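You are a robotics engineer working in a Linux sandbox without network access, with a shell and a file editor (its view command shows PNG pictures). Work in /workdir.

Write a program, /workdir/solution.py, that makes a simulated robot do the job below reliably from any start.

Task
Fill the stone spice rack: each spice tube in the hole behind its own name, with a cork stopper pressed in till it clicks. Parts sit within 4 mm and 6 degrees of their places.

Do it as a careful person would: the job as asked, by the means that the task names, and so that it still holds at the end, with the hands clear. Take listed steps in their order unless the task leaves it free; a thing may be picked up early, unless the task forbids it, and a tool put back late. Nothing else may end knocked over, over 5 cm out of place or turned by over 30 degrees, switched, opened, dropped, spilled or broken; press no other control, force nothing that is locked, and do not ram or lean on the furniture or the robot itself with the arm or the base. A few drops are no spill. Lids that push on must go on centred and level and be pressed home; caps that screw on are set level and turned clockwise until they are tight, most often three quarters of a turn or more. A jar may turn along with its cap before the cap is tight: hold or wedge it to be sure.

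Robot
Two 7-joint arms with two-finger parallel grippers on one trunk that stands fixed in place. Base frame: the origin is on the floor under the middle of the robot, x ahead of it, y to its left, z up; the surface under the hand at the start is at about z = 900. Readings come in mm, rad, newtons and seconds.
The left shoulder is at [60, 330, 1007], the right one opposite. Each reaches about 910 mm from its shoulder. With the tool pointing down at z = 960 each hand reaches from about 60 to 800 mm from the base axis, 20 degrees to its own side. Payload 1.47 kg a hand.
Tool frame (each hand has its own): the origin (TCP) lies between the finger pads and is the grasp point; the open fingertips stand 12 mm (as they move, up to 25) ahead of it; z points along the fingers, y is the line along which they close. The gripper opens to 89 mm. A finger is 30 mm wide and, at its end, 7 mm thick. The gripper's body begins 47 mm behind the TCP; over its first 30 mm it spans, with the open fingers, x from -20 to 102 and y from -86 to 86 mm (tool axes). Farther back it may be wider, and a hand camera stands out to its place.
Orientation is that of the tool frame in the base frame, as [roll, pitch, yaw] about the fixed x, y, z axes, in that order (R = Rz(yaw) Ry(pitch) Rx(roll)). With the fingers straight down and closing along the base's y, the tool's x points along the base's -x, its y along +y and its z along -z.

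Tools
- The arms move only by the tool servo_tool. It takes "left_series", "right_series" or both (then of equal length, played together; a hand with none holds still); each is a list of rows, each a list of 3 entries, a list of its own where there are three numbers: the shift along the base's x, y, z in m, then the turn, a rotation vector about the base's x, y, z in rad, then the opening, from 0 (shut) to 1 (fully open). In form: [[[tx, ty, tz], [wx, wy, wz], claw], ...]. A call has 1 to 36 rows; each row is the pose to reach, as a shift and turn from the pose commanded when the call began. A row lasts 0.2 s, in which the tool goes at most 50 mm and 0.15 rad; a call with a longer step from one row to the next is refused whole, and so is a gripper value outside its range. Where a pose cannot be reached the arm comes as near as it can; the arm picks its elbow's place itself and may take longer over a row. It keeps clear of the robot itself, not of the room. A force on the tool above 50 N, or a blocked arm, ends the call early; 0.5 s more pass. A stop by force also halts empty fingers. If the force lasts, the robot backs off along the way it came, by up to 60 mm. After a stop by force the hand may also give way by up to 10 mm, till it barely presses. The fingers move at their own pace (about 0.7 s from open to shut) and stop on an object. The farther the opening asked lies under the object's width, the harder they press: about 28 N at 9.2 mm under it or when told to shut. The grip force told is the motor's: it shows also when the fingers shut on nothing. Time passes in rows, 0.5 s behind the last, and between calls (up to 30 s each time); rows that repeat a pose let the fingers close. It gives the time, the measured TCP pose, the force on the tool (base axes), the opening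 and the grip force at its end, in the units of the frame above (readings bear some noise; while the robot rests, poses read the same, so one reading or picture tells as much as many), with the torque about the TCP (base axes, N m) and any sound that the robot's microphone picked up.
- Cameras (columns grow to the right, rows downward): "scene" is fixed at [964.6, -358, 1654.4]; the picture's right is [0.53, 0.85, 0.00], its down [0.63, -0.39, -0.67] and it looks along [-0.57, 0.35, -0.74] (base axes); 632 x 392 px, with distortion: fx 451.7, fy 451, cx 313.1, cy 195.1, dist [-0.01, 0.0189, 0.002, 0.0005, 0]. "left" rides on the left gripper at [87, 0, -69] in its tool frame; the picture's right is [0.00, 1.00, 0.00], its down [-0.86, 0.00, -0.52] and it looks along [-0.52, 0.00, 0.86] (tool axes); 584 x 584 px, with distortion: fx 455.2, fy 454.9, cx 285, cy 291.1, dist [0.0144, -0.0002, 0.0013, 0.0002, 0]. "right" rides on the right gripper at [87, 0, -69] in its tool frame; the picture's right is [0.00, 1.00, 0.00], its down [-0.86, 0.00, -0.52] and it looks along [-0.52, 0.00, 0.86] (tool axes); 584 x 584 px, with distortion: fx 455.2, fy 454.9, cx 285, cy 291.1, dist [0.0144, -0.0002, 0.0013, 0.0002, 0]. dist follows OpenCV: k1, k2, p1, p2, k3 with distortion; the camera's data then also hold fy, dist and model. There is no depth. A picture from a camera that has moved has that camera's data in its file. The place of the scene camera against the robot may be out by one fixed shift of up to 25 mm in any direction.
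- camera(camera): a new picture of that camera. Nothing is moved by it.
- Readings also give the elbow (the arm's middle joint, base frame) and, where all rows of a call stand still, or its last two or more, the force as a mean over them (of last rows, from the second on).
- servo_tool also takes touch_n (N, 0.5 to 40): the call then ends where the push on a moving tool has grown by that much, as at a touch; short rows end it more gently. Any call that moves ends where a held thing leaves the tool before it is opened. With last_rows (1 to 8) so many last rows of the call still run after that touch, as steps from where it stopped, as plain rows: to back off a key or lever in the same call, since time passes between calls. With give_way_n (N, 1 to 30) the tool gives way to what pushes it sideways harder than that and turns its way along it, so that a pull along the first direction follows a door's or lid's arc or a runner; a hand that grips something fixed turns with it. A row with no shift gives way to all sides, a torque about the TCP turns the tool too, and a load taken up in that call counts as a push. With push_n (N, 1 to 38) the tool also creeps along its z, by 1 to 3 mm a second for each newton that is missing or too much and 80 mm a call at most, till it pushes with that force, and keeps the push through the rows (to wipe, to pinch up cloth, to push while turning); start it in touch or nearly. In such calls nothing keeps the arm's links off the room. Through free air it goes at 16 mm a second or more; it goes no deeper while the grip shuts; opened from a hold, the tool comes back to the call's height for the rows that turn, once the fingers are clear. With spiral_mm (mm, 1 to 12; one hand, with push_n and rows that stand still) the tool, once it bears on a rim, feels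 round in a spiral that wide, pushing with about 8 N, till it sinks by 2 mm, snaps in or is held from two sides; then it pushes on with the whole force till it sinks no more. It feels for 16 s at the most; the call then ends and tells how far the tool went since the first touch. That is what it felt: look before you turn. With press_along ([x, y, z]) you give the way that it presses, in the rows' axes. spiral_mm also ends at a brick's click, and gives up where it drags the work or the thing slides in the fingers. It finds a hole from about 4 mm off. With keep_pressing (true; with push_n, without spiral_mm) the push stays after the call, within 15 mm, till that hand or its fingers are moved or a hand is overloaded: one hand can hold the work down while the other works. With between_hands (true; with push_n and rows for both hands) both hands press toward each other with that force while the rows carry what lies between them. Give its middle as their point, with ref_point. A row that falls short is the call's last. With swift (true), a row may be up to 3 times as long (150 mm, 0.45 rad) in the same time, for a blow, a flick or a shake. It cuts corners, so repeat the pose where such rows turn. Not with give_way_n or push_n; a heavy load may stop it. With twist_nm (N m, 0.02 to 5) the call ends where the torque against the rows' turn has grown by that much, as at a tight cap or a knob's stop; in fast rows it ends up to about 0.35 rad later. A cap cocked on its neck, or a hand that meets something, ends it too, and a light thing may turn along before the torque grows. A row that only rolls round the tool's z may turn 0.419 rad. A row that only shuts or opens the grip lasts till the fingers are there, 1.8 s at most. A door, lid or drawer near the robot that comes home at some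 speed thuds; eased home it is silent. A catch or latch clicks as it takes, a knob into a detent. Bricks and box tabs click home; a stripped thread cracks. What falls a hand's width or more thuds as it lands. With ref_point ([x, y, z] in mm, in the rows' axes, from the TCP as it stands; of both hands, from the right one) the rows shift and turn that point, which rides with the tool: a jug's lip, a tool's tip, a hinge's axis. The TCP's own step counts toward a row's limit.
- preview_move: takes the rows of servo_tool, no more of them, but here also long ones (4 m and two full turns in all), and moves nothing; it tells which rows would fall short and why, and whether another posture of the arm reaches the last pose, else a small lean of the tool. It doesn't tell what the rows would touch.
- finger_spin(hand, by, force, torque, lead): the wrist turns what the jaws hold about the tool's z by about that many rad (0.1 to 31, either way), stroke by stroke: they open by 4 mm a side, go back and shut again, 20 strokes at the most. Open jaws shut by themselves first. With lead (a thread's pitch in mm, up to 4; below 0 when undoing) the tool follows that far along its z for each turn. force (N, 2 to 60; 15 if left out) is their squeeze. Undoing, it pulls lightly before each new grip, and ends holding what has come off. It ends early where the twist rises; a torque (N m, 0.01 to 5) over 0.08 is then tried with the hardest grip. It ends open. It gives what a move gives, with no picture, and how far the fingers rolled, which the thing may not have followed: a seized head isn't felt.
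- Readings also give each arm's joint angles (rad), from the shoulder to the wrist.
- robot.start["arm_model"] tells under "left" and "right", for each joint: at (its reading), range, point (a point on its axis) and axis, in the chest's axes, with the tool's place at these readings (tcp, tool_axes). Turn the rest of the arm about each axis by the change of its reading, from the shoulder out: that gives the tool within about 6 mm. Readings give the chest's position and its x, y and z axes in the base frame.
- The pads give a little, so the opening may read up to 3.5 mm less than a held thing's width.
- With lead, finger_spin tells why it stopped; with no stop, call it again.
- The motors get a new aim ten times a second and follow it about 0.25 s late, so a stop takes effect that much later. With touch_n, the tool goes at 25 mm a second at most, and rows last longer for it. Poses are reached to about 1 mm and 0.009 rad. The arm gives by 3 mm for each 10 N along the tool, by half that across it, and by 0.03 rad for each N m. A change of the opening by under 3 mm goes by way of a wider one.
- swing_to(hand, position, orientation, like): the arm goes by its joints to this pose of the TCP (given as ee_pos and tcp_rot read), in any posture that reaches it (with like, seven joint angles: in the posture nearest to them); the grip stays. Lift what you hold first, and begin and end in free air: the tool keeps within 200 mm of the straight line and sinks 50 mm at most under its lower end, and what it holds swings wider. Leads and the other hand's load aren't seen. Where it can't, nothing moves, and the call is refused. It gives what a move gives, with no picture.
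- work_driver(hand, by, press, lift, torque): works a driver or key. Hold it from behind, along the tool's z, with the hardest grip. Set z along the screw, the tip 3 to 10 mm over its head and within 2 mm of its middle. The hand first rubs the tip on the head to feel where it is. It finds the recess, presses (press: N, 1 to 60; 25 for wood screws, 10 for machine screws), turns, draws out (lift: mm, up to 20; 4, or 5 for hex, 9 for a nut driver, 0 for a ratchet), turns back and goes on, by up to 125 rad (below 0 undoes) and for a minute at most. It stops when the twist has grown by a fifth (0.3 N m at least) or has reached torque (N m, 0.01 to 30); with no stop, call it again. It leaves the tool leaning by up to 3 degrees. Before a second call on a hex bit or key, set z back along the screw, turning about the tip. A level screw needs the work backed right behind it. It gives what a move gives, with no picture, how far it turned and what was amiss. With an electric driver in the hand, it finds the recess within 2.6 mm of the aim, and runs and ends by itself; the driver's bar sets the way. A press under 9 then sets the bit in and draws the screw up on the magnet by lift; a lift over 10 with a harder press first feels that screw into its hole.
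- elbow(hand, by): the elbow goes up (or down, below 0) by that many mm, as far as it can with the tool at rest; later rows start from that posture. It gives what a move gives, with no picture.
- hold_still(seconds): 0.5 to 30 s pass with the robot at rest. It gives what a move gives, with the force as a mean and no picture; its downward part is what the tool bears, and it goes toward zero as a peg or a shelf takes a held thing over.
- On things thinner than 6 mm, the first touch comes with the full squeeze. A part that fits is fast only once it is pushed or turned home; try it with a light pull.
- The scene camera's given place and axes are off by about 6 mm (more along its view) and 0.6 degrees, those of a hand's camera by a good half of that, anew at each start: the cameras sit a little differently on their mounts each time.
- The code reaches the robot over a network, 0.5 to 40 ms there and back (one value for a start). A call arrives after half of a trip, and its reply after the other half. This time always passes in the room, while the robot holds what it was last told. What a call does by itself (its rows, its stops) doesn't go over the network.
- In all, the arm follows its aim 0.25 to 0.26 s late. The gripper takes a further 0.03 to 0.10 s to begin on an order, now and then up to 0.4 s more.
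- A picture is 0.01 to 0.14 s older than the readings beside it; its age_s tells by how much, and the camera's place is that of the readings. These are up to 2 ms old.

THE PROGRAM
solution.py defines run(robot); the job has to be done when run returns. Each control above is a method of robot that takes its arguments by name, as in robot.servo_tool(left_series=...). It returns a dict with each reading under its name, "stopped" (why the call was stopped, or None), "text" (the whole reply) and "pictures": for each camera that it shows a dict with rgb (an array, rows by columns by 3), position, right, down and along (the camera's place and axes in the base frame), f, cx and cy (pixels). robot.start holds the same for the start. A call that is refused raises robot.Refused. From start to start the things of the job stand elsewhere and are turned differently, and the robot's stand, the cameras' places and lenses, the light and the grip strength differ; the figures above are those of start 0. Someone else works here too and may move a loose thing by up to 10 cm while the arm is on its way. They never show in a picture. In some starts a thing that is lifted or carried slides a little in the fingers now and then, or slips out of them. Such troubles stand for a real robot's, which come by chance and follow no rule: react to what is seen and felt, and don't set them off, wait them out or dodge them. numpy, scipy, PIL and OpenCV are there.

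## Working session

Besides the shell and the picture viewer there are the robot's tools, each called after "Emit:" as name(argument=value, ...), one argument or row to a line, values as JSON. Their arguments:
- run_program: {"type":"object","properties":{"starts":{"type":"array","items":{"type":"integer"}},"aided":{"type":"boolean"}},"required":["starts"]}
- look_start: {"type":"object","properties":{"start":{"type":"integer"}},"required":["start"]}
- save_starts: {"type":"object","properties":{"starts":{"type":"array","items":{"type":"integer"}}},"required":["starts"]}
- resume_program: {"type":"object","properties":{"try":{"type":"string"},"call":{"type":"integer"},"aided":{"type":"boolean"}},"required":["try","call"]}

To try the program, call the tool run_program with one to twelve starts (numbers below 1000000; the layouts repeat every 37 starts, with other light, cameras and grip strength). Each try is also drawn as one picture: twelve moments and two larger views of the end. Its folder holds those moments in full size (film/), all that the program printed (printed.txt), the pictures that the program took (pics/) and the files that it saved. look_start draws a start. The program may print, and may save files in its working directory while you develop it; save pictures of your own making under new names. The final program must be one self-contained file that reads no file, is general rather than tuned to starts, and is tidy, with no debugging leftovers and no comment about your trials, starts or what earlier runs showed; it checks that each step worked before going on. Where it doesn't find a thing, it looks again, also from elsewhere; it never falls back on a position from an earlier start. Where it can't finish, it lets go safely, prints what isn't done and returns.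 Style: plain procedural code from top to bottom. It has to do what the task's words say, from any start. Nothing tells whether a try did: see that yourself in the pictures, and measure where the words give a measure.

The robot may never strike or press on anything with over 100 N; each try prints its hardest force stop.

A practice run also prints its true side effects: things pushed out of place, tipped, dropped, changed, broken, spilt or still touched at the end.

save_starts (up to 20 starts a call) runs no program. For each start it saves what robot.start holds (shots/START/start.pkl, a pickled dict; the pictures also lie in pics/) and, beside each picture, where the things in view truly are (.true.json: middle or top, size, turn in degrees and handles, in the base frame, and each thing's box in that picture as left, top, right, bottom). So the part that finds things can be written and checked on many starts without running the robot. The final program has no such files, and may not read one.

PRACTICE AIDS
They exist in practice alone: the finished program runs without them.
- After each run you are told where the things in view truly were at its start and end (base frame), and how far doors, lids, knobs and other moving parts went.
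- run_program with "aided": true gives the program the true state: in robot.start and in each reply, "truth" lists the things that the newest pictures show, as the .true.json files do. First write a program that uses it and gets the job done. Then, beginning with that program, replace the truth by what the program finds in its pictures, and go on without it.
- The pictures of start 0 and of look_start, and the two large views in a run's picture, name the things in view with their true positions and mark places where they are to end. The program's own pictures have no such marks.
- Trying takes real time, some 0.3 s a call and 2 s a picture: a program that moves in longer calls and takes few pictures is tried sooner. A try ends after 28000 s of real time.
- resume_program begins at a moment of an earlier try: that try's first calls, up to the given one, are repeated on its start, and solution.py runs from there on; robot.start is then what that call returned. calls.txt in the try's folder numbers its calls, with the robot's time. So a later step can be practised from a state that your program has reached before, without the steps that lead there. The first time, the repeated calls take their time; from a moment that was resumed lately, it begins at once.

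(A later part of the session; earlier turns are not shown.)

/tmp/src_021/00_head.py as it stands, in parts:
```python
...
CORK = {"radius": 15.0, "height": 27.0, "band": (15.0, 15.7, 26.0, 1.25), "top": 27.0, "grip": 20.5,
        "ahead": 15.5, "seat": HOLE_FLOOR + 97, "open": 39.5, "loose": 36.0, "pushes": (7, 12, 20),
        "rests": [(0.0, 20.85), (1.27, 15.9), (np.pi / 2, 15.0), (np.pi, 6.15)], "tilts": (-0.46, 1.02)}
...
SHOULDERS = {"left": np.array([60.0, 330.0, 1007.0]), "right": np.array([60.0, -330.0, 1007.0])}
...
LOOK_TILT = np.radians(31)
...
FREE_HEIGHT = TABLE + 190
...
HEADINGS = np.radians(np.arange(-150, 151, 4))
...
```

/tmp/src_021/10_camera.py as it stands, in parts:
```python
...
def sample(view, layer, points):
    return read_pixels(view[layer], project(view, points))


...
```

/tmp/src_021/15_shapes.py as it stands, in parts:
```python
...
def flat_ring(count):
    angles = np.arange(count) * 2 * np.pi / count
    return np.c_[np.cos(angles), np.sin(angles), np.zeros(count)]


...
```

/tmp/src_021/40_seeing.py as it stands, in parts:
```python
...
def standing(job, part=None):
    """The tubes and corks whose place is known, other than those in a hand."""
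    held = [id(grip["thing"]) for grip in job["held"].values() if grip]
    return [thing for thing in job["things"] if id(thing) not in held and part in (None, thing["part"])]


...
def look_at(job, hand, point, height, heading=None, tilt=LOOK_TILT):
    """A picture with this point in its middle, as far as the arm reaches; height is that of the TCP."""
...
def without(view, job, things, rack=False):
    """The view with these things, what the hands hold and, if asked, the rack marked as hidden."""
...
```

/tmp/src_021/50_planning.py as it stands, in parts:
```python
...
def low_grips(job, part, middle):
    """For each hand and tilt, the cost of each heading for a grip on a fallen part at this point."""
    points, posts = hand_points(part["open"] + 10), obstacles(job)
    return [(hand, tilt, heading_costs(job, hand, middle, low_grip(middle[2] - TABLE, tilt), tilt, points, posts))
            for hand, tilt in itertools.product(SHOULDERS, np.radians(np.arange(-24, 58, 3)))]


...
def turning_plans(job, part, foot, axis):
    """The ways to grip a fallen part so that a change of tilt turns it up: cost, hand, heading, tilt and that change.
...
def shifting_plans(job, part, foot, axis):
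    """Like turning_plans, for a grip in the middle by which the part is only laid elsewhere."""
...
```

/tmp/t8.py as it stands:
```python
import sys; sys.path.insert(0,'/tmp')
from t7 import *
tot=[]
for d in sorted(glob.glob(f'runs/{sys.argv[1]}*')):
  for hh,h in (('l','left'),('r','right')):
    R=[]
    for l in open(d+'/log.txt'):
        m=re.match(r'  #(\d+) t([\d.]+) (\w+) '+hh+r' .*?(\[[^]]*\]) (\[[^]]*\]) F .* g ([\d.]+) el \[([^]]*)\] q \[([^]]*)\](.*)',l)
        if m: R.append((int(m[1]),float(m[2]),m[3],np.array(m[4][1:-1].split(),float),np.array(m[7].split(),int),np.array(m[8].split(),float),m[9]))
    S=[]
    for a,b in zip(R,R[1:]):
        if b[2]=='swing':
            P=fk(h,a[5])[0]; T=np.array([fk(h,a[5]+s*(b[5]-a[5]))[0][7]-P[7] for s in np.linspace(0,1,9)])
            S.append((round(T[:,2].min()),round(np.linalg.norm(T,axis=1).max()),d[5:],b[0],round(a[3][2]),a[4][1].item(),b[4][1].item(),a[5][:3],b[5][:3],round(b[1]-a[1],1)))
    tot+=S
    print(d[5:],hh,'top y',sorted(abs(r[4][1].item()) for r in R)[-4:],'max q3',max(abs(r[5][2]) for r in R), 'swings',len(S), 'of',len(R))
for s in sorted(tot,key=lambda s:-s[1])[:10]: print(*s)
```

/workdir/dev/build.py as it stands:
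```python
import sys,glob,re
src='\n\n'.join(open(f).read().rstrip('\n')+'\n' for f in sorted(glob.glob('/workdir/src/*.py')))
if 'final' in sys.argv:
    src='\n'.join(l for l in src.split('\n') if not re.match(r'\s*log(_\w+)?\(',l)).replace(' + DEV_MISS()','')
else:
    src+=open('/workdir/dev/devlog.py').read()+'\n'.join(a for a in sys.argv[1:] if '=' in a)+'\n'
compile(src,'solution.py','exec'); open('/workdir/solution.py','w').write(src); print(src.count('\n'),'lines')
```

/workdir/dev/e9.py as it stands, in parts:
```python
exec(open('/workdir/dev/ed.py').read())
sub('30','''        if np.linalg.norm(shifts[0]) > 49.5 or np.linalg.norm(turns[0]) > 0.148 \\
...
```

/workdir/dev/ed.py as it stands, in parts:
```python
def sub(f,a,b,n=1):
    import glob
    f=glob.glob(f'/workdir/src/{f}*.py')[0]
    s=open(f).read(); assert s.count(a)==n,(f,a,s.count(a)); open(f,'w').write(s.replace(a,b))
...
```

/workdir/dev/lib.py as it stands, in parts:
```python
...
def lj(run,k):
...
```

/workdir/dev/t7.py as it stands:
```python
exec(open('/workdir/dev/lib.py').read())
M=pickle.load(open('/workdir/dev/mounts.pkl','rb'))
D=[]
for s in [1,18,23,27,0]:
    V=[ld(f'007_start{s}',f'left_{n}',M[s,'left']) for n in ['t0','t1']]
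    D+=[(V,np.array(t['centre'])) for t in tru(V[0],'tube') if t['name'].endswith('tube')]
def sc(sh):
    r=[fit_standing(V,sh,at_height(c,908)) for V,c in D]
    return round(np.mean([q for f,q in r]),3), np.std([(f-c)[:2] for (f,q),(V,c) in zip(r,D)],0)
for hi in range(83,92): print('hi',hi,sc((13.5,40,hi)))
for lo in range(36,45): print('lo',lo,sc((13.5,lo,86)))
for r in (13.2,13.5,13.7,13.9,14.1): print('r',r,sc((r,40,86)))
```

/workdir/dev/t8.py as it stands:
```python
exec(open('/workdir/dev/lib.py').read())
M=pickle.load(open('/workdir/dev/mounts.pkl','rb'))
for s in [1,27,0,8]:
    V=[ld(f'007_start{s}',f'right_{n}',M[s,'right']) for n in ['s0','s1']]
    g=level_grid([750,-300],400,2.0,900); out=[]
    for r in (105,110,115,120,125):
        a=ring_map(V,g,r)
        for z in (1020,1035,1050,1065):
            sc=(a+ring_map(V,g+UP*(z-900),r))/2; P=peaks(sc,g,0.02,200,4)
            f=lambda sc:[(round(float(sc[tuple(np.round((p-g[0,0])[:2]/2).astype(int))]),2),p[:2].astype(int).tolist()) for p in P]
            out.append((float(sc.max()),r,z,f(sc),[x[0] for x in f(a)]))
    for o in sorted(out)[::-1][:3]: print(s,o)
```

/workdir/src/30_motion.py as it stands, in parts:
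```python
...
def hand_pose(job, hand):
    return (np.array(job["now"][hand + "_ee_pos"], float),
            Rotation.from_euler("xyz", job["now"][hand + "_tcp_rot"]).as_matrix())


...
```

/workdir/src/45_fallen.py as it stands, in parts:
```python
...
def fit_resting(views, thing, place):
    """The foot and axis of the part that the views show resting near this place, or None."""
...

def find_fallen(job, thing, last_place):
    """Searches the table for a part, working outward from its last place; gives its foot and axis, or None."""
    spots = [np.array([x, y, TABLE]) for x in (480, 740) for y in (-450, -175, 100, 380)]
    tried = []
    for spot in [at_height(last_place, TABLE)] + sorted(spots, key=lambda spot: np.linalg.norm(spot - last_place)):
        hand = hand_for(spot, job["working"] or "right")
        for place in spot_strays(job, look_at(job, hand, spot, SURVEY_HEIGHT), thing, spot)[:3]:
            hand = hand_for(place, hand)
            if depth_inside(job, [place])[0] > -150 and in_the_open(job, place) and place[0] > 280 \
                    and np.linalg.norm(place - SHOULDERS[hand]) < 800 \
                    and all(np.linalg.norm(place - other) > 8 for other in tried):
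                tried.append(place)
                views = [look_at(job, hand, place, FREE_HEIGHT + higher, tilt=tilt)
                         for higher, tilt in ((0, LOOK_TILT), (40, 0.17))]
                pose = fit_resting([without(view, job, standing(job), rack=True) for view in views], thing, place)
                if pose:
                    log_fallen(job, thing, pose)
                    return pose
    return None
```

```bash
cd /workdir; grep -c leant runs/021*/log.txt | tr '\n' ' '; python /tmp/t8.py 021 | tail -34 | cut -c1-130; grep -n "SETBACK\|FALLEN\|^plan\|^refit" runs/021_start419/log.txt | tail -42 | cut -c1-200
```

```text
runs/021_start407/log.txt:0 runs/021_start409/log.txt:0 runs/021_start411/log.txt:0 runs/021_start415/log.txt:0 runs/021_start417/log.txt:0 runs/021_start419/log.txt:0 runs/021_start421/log.txt:0 runs/021_start423/log.txt:0 runs/021_start425/log.txt:0 runs/021_start431/log.txt:0 runs/021_start435/log.txt:0 runs/021_start441/log.txt:0 021_start407 l top y [388, 388, 395, 395] max q3 1.25 swings 3 of 279
021_start407 r top y [372, 384, 388, 396] max q3 0.85 swings 4 of 288
021_start409 l top y [364, 364, 369, 370] max q3 1.01 swings 3 of 256
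021_start409 r top y [361, 362, 366, 366] max q3 0.76 swings 2 of 300
021_start411 l top y [366, 370, 375, 376] max q3 0.8 swings 3 of 168
021_start411 r top y [362, 365, 366, 374] max q3 0.74 swings 3 of 365
021_start415 l top y [346, 347, 358, 375] max q3 1.03 swings 2 of 94
021_start415 r top y [365, 365, 366, 376] max q3 1.07 swings 4 of 438
021_start417 l top y [399, 406, 407, 409] max q3 1.64 swings 1 of 253
021_start417 r top y [364, 364, 371, 374] max q3 0.47 swings 2 of 244
021_start419 l top y [339, 340, 347, 347] max q3 1.02 swings 1 of 424
021_start419 r top y [367, 369, 375, 386] max q3 0.58 swings 3 of 531
021_start421 l top y [335, 336, 337, 341] max q3 1.05 swings 1 of 308
021_start421 r top y [365, 365, 371, 375] max q3 1.11 swings 3 of 226
021_start423 l top y [359, 359, 359, 375] max q3 1.14 swings 1 of 347
021_start423 r top y [362, 364, 365, 372] max q3 0.6 swings 2 of 135
021_start425 l top y [364, 369, 370, 373] max q3 0.84 swings 2 of 384
021_start425 r top y [363, 364, 371, 372] max q3 0.69 swings 2 of 130
021_start431 l top y [336, 336, 337, 337] max q3 0.9 swings 0 of 216
021_start431 r top y [365, 366, 366, 367] max q3 0.56 swings 3 of 278
021_start435 l top y [352, 364, 371, 372] max q3 1.1 swings 3 of 330
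021_start435 r top y [350, 352, 362, 370] max q3 0.35 swings 1 of 187
021_start441 l top y [353, 353, 354, 355] max q3 1.13 swings 1 of 258
021_start441 r top y [363, 366, 366, 370] max q3 0.63 swings 1 of 298
-33 33 021_start409 80 1139 334 273 [-0.26  0.6   0.99] [0.32 0.44 0.05] 1.7
-29 29 021_start441 259 1139 328 277 [-0.37  0.31  1.12] [ 0.59  0.17 -0.05] 2.1
-24 25 021_start423 159 1089 375 305 [-0.48  0.54  0.95] [0.08 0.38 0.16] 1.6
-23 24 021_start435 147 1190 333 285 [-0.39  0.34  1.07] [0.4  0.2  0.02] 1.9
-22 23 021_start415 80 1168 333 282 [-0.23  0.64  1.01] [0.2  0.48 0.28] 1.5
0 22 021_start407 79 1140 248 299 [-0.53 -0.33  1.21] [ 0.29 -0.1   0.55] 1.6
-14 15 021_start415 511 1141 -331 -301 [-0.65  0.12  1.07] [ 0.52  0.06 -0.16] 2.2
-13 13 021_start417 221 1089 366 318 [-0.51  0.32  0.7 ] [ 0.11  0.26 -0.06] 2.3
0 9 021_start417 115 1241 -371 -314 [ 0.27 -0.65 -0.06] [-0.07 -0.66  0.12] 1.8
0 9 021_start441 54 1157 -370 -329 [ 0.28 -0.67  0.  ] [ 0.09 -0.69  0.15] 0.9
368:plan [0.29, 0.44, -0.66, 'cardamom', 'left', None]
376:refit cardamom [-0.27 -0.68 -0.  ] 0.9
415:plan [0.18, 0.44, -0.31, 'orange peel', 'left', None]
420:refit orange peel [-0.9  -0.81 -0.  ] 0.91
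455:plan [0.21, 0.44, -0.24, 'allspice', 'left', None]
461:refit allspice [-0.65 -0.6  -0.  ] 0.9
498:plan [0.25, 0.44, -0.38, 'ginger', 'left', None]
505:refit ginger [-0.64 -0.8  -0.  ] 0.85
543:plan [0.06, 0.54, -0.87, 'cork', 'left', None]
555:refit None [-0.01 -0.   -0.  ] 0.92
560:refit None [-0.07 -0.16 -0.  ] 0.9
598:plan [0.07, 0.44, -0.73, 'cork', 'left', None]
609:refit None [-0.    0.01 -0.  ] 0.87
613:refit None [-0.24 -0.07 -0.  ] 0.93
650:plan [0.27, 0.44, -0.24, 'cork', 'left', None]
658:refit None [ 0.  0. -0.] 0.87
662:refit None [-0.11 -0.33 -0.  ] 0.92
699:plan [0.71, 0.54, -0.66, 'cork', 'left', None]
707:refit None [ 0.  0. -0.] 0.9
711:refit None [-0.32 -0.15 -0.  ] 0.85
718:SETBACK a part slipped out of the fingers
907:plan [1.08, 0.44, -0.03, 'cork', 'right', None]
915:refit None [ 0. -0. -0.] 0.88
920:refit None [-0.27  0.17 -0.  ] 0.9
960:plan [0.12, 0.44, -0.24, 'cork', 'right', None]
971:refit None [-0. -0. -0.] 0.88
976:refit None [ 0.07  0.   -0.  ] 0.89
1019:plan [0.2, 0.33, 0.17, 'cork', 'right', None]
1027:refit None [ 0. -0. -0.] 0.9
1032:refit None [ 0.12  0.15 -0.  ] 0.94
1074:plan [27.99, 1.05, 0.17, 'cork', 'right', None]
1086:refit None [ 1.85  1.17 -0.  ] 0.45
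1087:SETBACK a part is no longer where it was
1293:SETBACK a part is missing
1333:plan [24.79, 1.05, 0.17, 'cork', 'right', None]
1346:refit None [ 5.29  1.52 -0.  ] 0.44
1347:SETBACK a part is no longer where it was
1553:SETBACK a part is missing
1593:plan [26.81, 1.05, 0.17, 'cork', 'right', None]
1606:refit None [ 6.49  0.62 -0.  ] 0.46
1607:SETBACK a part is no longer where it was
1789:SETBACK a part is missing
```

```bash
cd /workdir && sed -n 712,718p runs/021_start419/log.txt | cut -c1-230; sed -n '719,906p;1060,1335p' runs/021_start419/log.txt | grep -v "^  #\|^find_rack\|^fit_resting\|^next_hole\|^ \[\|^check_rack" | cut -c1-170 | head -130
```

```text
TRUTH cork [ 690.45 -159.03  900.  ] [-0.55 -0.03] 
  #430 t515.2 servo l {'touch_n': 4} [ 685.7 -155.1  934.1] [-38.   30.7] F [0.1, -0.5, 1.1] g 39.4 el [ 279  194 1160] q [ 0.5   0.86  0.27  1.1  -0.29  0.67  0.14] 
  #431 t516.4 servo l  [ 685.7 -155.1  934.1] [-38.   30.7] F [0.8, 0.3, 0.4] g 29.2 el [ 279  194 1160] q [ 0.5   0.86  0.27  1.1  -0.29  0.67  0.14] 
  PIC 77 left cpu 46
note_hold [-0.05  0.36 -0.03] [-12.16   0.52  32.44]
  #433 t519.0 servo l  [ 667.  -140.6 1090.4] [-38.   30.8] F [-0.2, 0.4, -0.5] g 0.0 el [ 258  200 1192] q [ 0.52  0.74  0.29  0.87 -0.24  1.03  0.09] ['heard: thud', 'stopped in row 7 (left hand): the held thing left the tool; t
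SETBACK a part slipped out of the fingers
  PIC 78 left cpu 46
TRUTH rack [ 0.39 -0.46] -0.1
  PIC 79 right cpu 48
spot_strays [[   0.81  842.   -258.1     0.      0.    920.85]
  PIC 80 right cpu 55
  PIC 81 right cpu 55
  PIC 82 right cpu 58
spot_strays [[   0.75  847.5  -255.      0.      0.    920.85]
  PIC 83 right cpu 63
spot_strays [[   0.02  267.5  -325.      0.      1.57  915.  ]
  PIC 84 right cpu 69
spot_strays [[  0.55 862.5  202.5    6.02   1.27 915.9 ]
  PIC 85 right cpu 76
spot_strays [[  0.51 372.5   75.     0.     0.   920.85]
  PIC 86 right cpu 82
spot_strays [[   0.66  845.   -260.      5.24    1.27  915.9 ]
  PIC 87 right cpu 89
spot_strays [[   0.04  260.   -345.      6.02    1.57  915.  ]
  PIC 88 left cpu 95
spot_strays [[  0.26 887.5  190.     1.05   1.27 915.9 ]
  PIC 89 left cpu 101
  PIC 90 left cpu 101
  PIC 91 left cpu 105
spot_strays [[  0.42 722.5  455.     1.83   1.27 915.9 ]
lower 1004.9
lower 1004.8
  PIC 109 right cpu 118
is_seated [-1.03 -1.12 -0.  ] 0.89
plan [27.99, 1.05, 0.17, 'cork', 'right', None]
  PIC 110 right cpu 119
refit None [ 1.85  1.17 -0.  ] 0.45
SETBACK a part is no longer where it was
  PIC 111 right cpu 119
TRUTH rack [0.66 0.76] -0.1
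  PIC 112 right cpu 121
spot_strays [[   0.74  848.76 -256.47    0.      0.    920.85]
  PIC 113 right cpu 126
  PIC 114 right cpu 126
  PIC 115 right cpu 130
spot_strays [[   0.76  847.5  -255.      0.      0.    920.85]
  PIC 116 right cpu 135
spot_strays [[   0.69  845.   -260.      5.24    1.27  915.9 ]
  PIC 117 right cpu 142
spot_strays [[   0.49  370.   -152.5     0.      0.    920.85]
  PIC 118 right cpu 149
spot_strays [[  0.55 862.5  202.5    6.02   1.27 915.9 ]
  PIC 119 right cpu 155
spot_strays [[   0.03  265.   -360.      5.76    1.57  915.  ]
  PIC 120 right cpu 162
spot_strays [[  0.53 372.5   77.5    0.     0.   920.85]
  PIC 121 left cpu 169
spot_strays [[  0.24 885.   192.5    0.52   1.27 915.9 ]
  PIC 122 left cpu 175
  PIC 123 left cpu 175
  PIC 124 left cpu 179
spot_strays [[  0.39 377.5  295.     3.14   1.27 915.9 ]
SETBACK a part is missing
  PIC 125 left cpu 185
TRUTH rack [ 0.36 -0.07] -0.1
  PIC 126 right cpu 187
looks_like_cork [ 838.45 -262.19  900.  ] 0.34 0.99999994 0.99999994
  PIC 127 right cpu 187
TRUTH cork [ 838.45 -262.19  900.  ] [-9.55  2.81] 
plan [24.79, 1.05, 0.17, 'cork', 'right', None]
```

View /workdir/runs/021_start419/film.png

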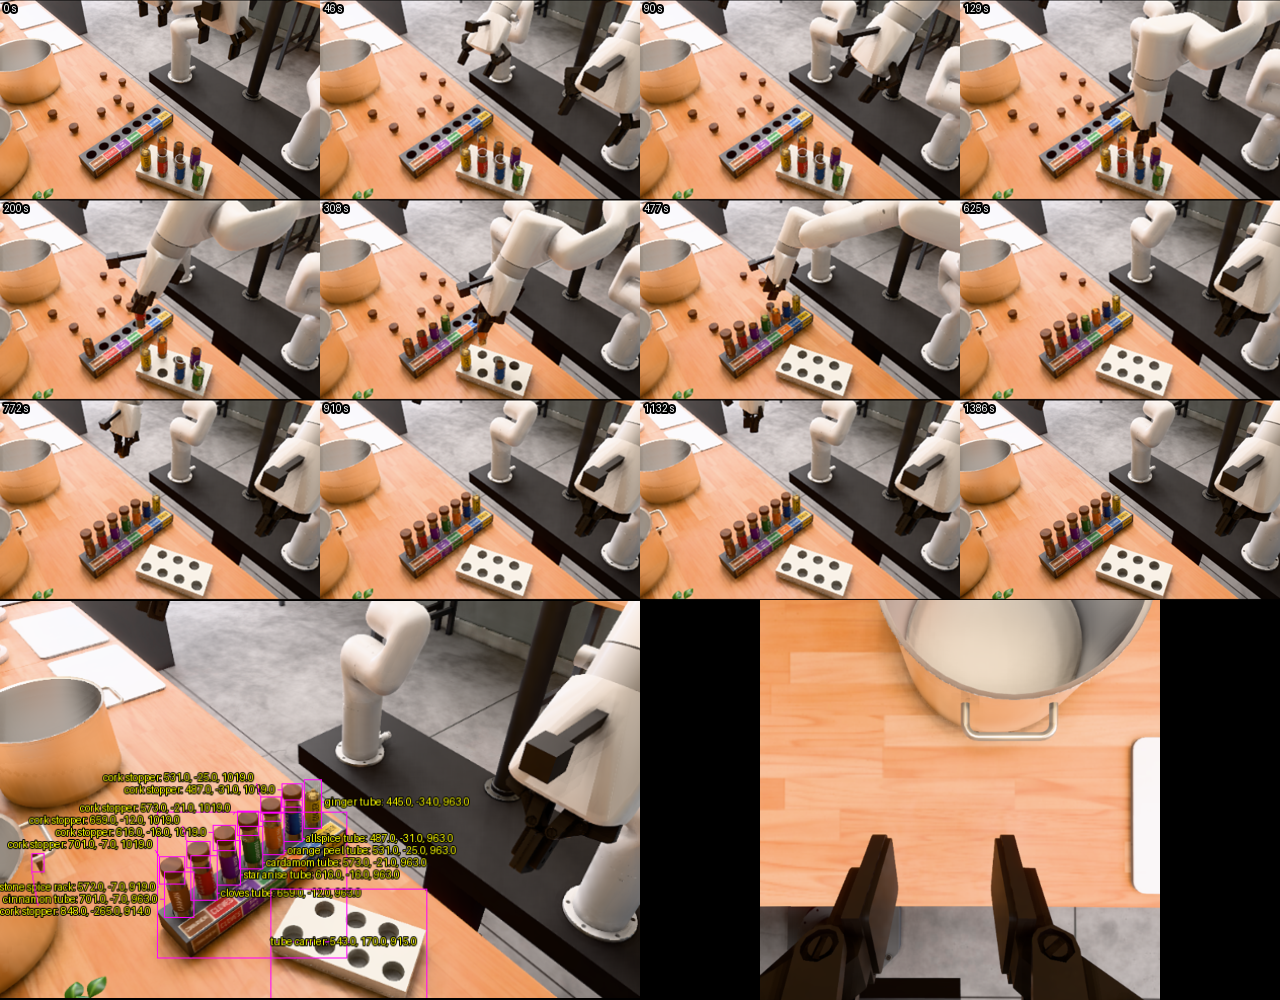

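```bash
cd /workdir && cat dev/lib.py | head -40; grep -n "^pot\|^plant" runs/021_start419/log.txt | head; sed -n 719,906p runs/021_start419/log.txt | grep "fit_resting" | head -10; python - <<'E'
exec(open('dev/lib.py').read())
ims=[]
for k in (79,80,81,110):
    job,hand,view=lj('021_start419',k); ims.append(cv2.resize(np.uint8(view['rgb']),(584,584)))
    print(k,[t for t in job['truth'] if 'cork' in t['name'] and t['centre'][2]<925 and t['centre'][0]>800], hand_pose(job,hand)[0])
cv2.imwrite('dev/v.jpg',np.vstack([np.hstack(ims[:2]),np.hstack(ims[2:])])[...,::-1])
E
```

```text
import glob,pickle,json,time
for f in sorted(glob.glob('/workdir/src/*.py')): exec(compile(open(f).read(),f,'exec'))
np.set_printoptions(suppress=True,precision=2,linewidth=200)
def ld(run,n,mount=np.zeros(6)):
    r,st=pickle.load(open(f'/workdir/runs/{run}/{n}.pkl','rb')); cam=list(r['pictures'])[0]
    v=make_view(r['pictures'][cam],mount,st.get(cam+'_finger_gap')); v['truth']=r.get('truth',[]); v['st']=st; return v
def tru(v,name): return [t for t in v['truth'] if name in t['name']]
def log(*a): pass
def log_truth(*a): pass
def lj(run,k):
    import os
    d=sorted(glob.glob(f'/workdir/runs/{run}*'))[0]
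    job=pickle.load(open(f'{d}/j{k:03d}.pkl','rb'))
    for t in job['things']: t['part']=TUBE if t['part']['height']>50 else CORK
    for h in job['held'].values():
        if h: h['part']=h['thing']['part']
    fs=sorted((f for f in glob.glob(f'{d}/pics/*.png') if not os.path.basename(f).startswith('000')),key=lambda f:int(os.path.basename(f).split('_')[0]))
    pic={**job['pic'],'rgb':cv2.imread(fs[k-1])[:,:,::-1]}; hand=job['hand']
    return job,hand,make_view(pic,job['mount'][hand],finger_gap(job,hand))
def draw(view,pts,box=None,size=560,col=(0,255,0),gain=1.0):
    im=np.clip(255*(view['rgb'][:,:,::-1]/255)**gain,0,255).astype(np.uint8); x,y,w=box or (292,292,584)
    im=cv2.resize(cv2.getRectSubPix(np.ascontiguousarray(im),(w,w),(x,y)),(size,size),interpolation=cv2.INTER_CUBIC)
    for p in (project(view,pts) if len(pts) else []):
        q=(p-[x,y])*size/w+(size-1)/2; cv2.circle(im,tuple(np.round(q*16).astype(int)),16,col,-1,cv2.LINE_AA,4)
    return im
def show(ims,k=3):
    ims=list(ims); k=min(k,len(ims))
    while len(ims)%k: ims.append(ims[0]*0)
    cv2.imwrite('/workdir/dev/v.jpg',np.vstack([np.hstack(ims[i:i+k]) for i in range(0,len(ims),k)]),[1,92])
192:pot [ 720.  -502.5  900. ]
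193:pot [ 955.  -177.5  900. ]
fit_resting 0.33 0.38 [ 851.87 -258.54    0.  ] 0.0
fit_resting 0.32 0.4 [ 849.78 -258.62    1.77] 1.27
fit_resting 0.29 0.38 [ 845.5 -263.3    2.1] 1.27
fit_resting 0.32 0.43 [ 851.61 -257.31    1.63] 1.27
fit_resting 0.31 0.52 [ 843.02 -260.37    2.52] 1.27
fit_resting 0.29 0.4 [ 843.13 -260.75    5.71] 1.27
fit_resting 0.32 0.43 [ 843.28 -260.      2.54] 1.27
fit_resting 0.3 0.42 [ 849.41 -254.25    5.26] 1.27
fit_resting 0.3 0.35 [ 852.91 -255.29    1.32] 1.27
fit_resting 0.3 0.33 [ 843.96 -260.4     5.6 ] 1.27
79 [{'name': 'cork stopper', 'centre': [848.0, -265.0, 914.0], 'size': [30.0, 30.0, 27.0], 'yaw': -121.0, 'tilt': 73, 'foot_top_z': [893.0, 935.0]}] [ 631.6 -151.5 1240.2]
80 [{'name': 'cork stopper', 'centre': [848.0, -265.0, 914.0], 'size': [30.0, 30.0, 27.0], 'yaw': -121.0, 'tilt': 73, 'foot_top_z': [893.0, 935.0]}] [ 803.8 -261.  1094.1]
81 [{'name': 'cork stopper', 'centre': [848.0, -265.0, 914.0], 'size': [30.0, 30.0, 27.0], 'yaw': -121.0, 'tilt': 73, 'foot_top_z': [893.0, 935.0]}] [ 695.7 -271.8 1131.1]
110 [{'name': 'cork stopper', 'centre': [848.0, -265.0, 914.0], 'size': [30.0, 30.0, 27.0], 'yaw': -121.0, 'tilt': 73, 'foot_top_z': [893.0, 935.0]}] [ 827.7 -264.5 1078.9]
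```

View /workdir/dev/v.jpg

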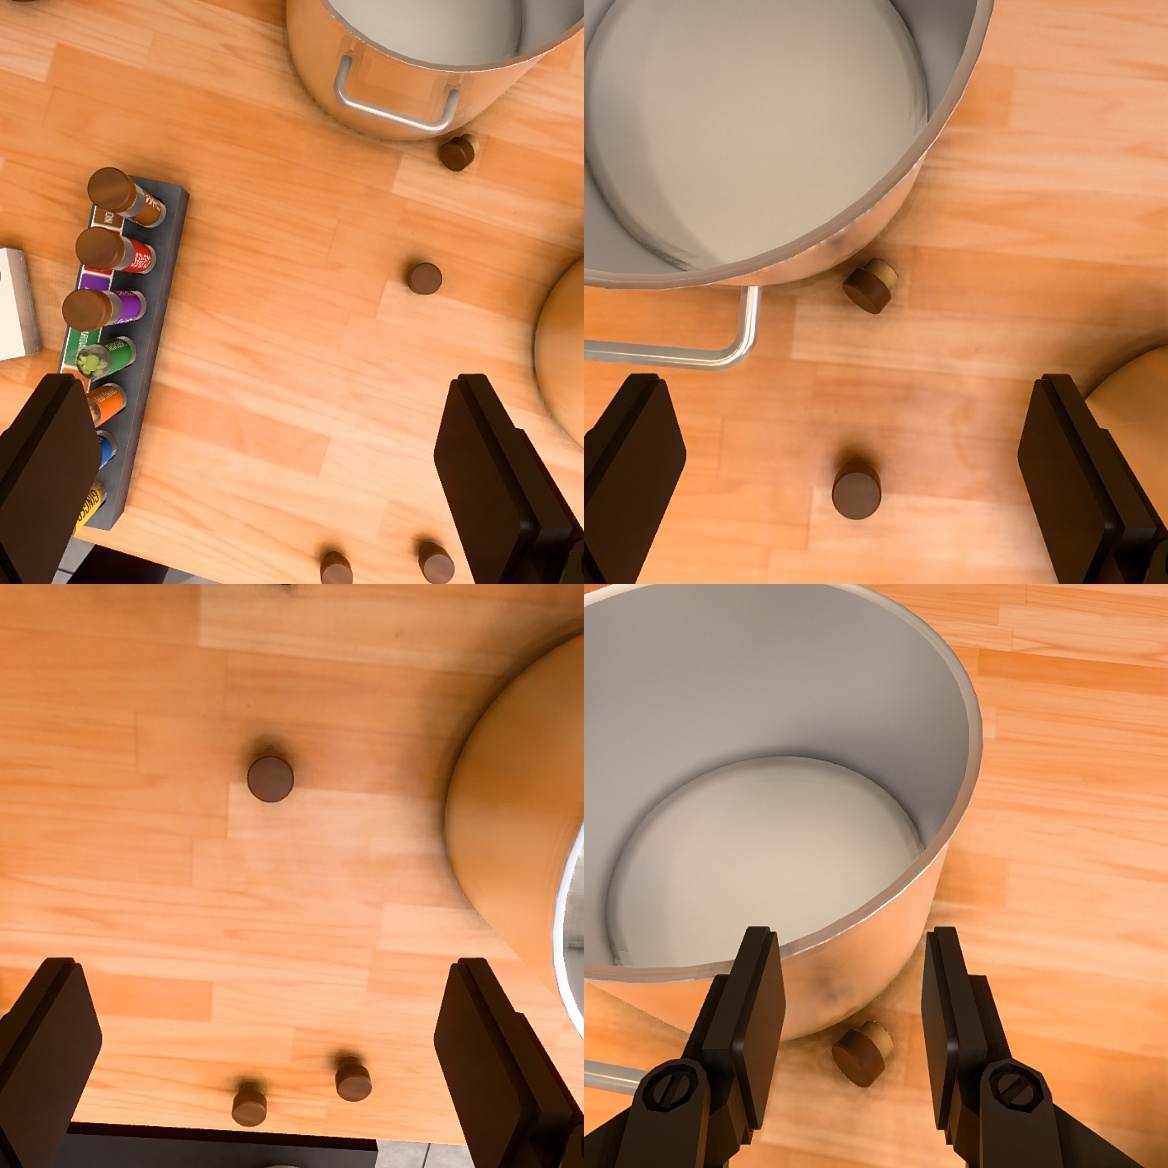

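```bash
cd /workdir && python - <<'E'
exec(open('dev/lib.py').read())
def log(*a): print(*a) if a[0] in ('fit_resting',) else 0
job,hand,view=lj('021_start419',80)
thing={'part':CORK}
pose=fit_resting([without(view,job,standing(job),rack=True)],thing,np.array([842,-258,915.]))
print(pose)
foot,axis=pose
print(turning_plans(job,CORK,foot,axis), shifting_plans(job,CORK,foot,axis))
for hand,tilt,costs in low_grips(job,CORK,foot+13.5*axis):
    if np.isfinite(costs.min()): print(hand,round(np.degrees(tilt)),round(np.degrees(HEADINGS[costs.argmin()])),round(costs.min(),1), np.degrees(HEADINGS[np.isfinite(costs)][[0,-1]]))
print([t for t in job['truth'] if 'pot' in t['name']])
for f in glob.glob('shots/12/pics/*.true.json'):
    T=json.load(open(f)); T=T['things'] if isinstance(T,dict) else T
    print([ (t['name'],t['centre'],t['size']) for t in T if 'pot' in t['name']])
E
```

```text
fit_resting 0.67 0.33 [ 851.65 -258.26    0.  ] 0.0
fit_resting 0.64 0.43 [ 849.8  -258.6     1.76] 1.27
fit_resting 0.59 0.38 [ 845.38 -263.07    2.09] 1.27
fit_resting 0.64 0.43 [ 851.75 -257.14    1.62] 1.27
fit_resting 0.62 0.52 [ 843.   -260.38    2.52] 1.27
fit_resting 0.63 0.46 [ 843.24 -260.06    2.54] 1.27
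fit_resting 0.59 0.39 [ 843.13 -260.73    5.72] 1.27
fit_resting 0.6 0.43 [ 849.41 -254.29    5.25] 1.27
fit_resting 0.55 0.39 [ 852.01 -258.12    1.1 ] 1.27
fit_resting 0.6 0.32 [ 843.97 -260.52    5.6 ] 1.27
(array([ 859.2 , -271.96,  909.72]), array([-0.78,  0.56,  0.3 ]))
[] []
right 27 26 42.5 [-14.  26.]
right 30 34 41.6 [-26.  34.]
right 33 38 41.0 [-34.  42.]
right 36 38 40.6 [-38.  46.]
right 39 18 41.4 [-42.  50.]
right 42 10 41.6 [-38.  54.]
right 45 10 35.6 [-30.  54.]
right 48 10 34.9 [-26.  58.]
right 51 10 33.8 [-26.  58.]
right 54 10 34.2 [-26.  58.]
right 57 -26 46.4 [-26.  62.]
[{'name': 'steel stock pot', 'centre': [954.0, -177.0, 976.0], 'size': [301.0, 228.0, 153.0], 'yaw': 0.0, 'tilt': 0, 'foot_top_z': [900.0, 1053.0], 'handles': [[1098.0, -177.0, 1025.0], [810.0, -177.0, 1025.0]]}]
[]
[]
[]
```

```bash
cd /workdir && cat > /tmp/e5.py <<'E'
exec(open('dev/ed.py').read())
sub('45','''def find_fallen(''','''def inspect(job, hand, thing, place):
    """Looks at a place from close by in two attitudes; gives the foot and axis of the part there, or None."""
    slanted = 0.17 if np.linalg.norm(place - SHOULDERS[hand]) < 700 else 0.9
    views = [without(look_at(job, hand, place, FREE_HEIGHT + higher, tilt=tilt), job, standing(job), rack=True)
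             for higher, tilt in ((0, LOOK_TILT), (40, slanted))]
    views = [view for view in views if sample(view, "free", place + 12 * flat_ring(12)).mean() > 0.5]
    return fit_resting(views, thing, place) if views else None


def find_fallen(''')
sub('45','''                views = [look_at(job, hand, place, FREE_HEIGHT + higher, tilt=tilt)
                         for higher, tilt in ((0, LOOK_TILT), (40, 0.17))]
                pose = fit_resting([without(view, job, standing(job), rack=True) for view in views], thing, place)
''','''                pose = inspect(job, hand, thing, place)
''')
E
python /tmp/e5.py; sed -n 58,68p src/10_camera.py; grep -n "SETBACK" -B6 runs/021_start4{07,21,41}/log.txt | grep -v "  #" | cut -c1-150 | head -30
```

```text
def read_pixels(image, pixels):
    listed = np.zeros((-(-pixels[..., 0].size // 1024) * 1024, 2), np.float32)
    listed[:pixels[..., 0].size] = pixels.reshape(-1, 2)
    values = cv2.remap(image, listed.reshape(-1, 1024, 2), None, cv2.INTER_LINEAR)
    return values.reshape((-1,) + image.shape[2:])[:pixels[..., 0].size].reshape(pixels.shape[:-1] + image.shape[2:])


def sample(view, layer, points):
    return read_pixels(view[layer], project(view, points))


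runs/021_start407/log.txt-579-looks_like_cork [ 487.87 -253.7   900.  ] 0.57 0.99999994 0.9999999
runs/021_start407/log.txt-580-refit None [-0.  0. -0.] 0.89
runs/021_start407/log.txt-581-TRUTH cork [ 572.61 -198.23  900.  ] [0.61 0.77] 
runs/021_start407/log.txt-583-  PIC 55 left cpu 32
runs/021_start407/log.txt-584-refit None [0. 0. 0.] 0.0
runs/021_start407/log.txt:585:SETBACK a part is no longer where it was
--
runs/021_start421/log.txt-634-looks_like_cork [ 541.7  -200.19  900.  ] 0.54 0.99999994 0.9999999
runs/021_start421/log.txt-635-refit None [ 0. -0. -0.] 0.95
runs/021_start421/log.txt-636-TRUTH cork [ 645.79 -129.8   900.  ] [-0.21  1.2 ] 
runs/021_start421/log.txt-638-  PIC 64 left cpu 38
runs/021_start421/log.txt-639-refit None [0. 0. 0.] 0.0
runs/021_start421/log.txt:640:SETBACK a part is no longer where it was
--
runs/021_start441/log.txt-605-  PIC 59 left cpu 35
runs/021_start441/log.txt-606-looks_like_cork [ 279.57 -139.3   900.  ] 0.05 0.66666657 0.35714284
runs/021_start441/log.txt-607-looks_like_cork [ 456.38 -286.17  900.  ] 0.0 0.99999905 0.99999994
runs/021_start441/log.txt-608-refit None [0. 0. 0.] 0.0
runs/021_start441/log.txt:609:SETBACK a part is no longer where it was
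```

```bash
cd /workdir && python dev/build.py 'DROPS=(2,9,13)'; rm -rf /tmp/src_022; cp -r src /tmp/src_022
```

```text
1969 lines
```

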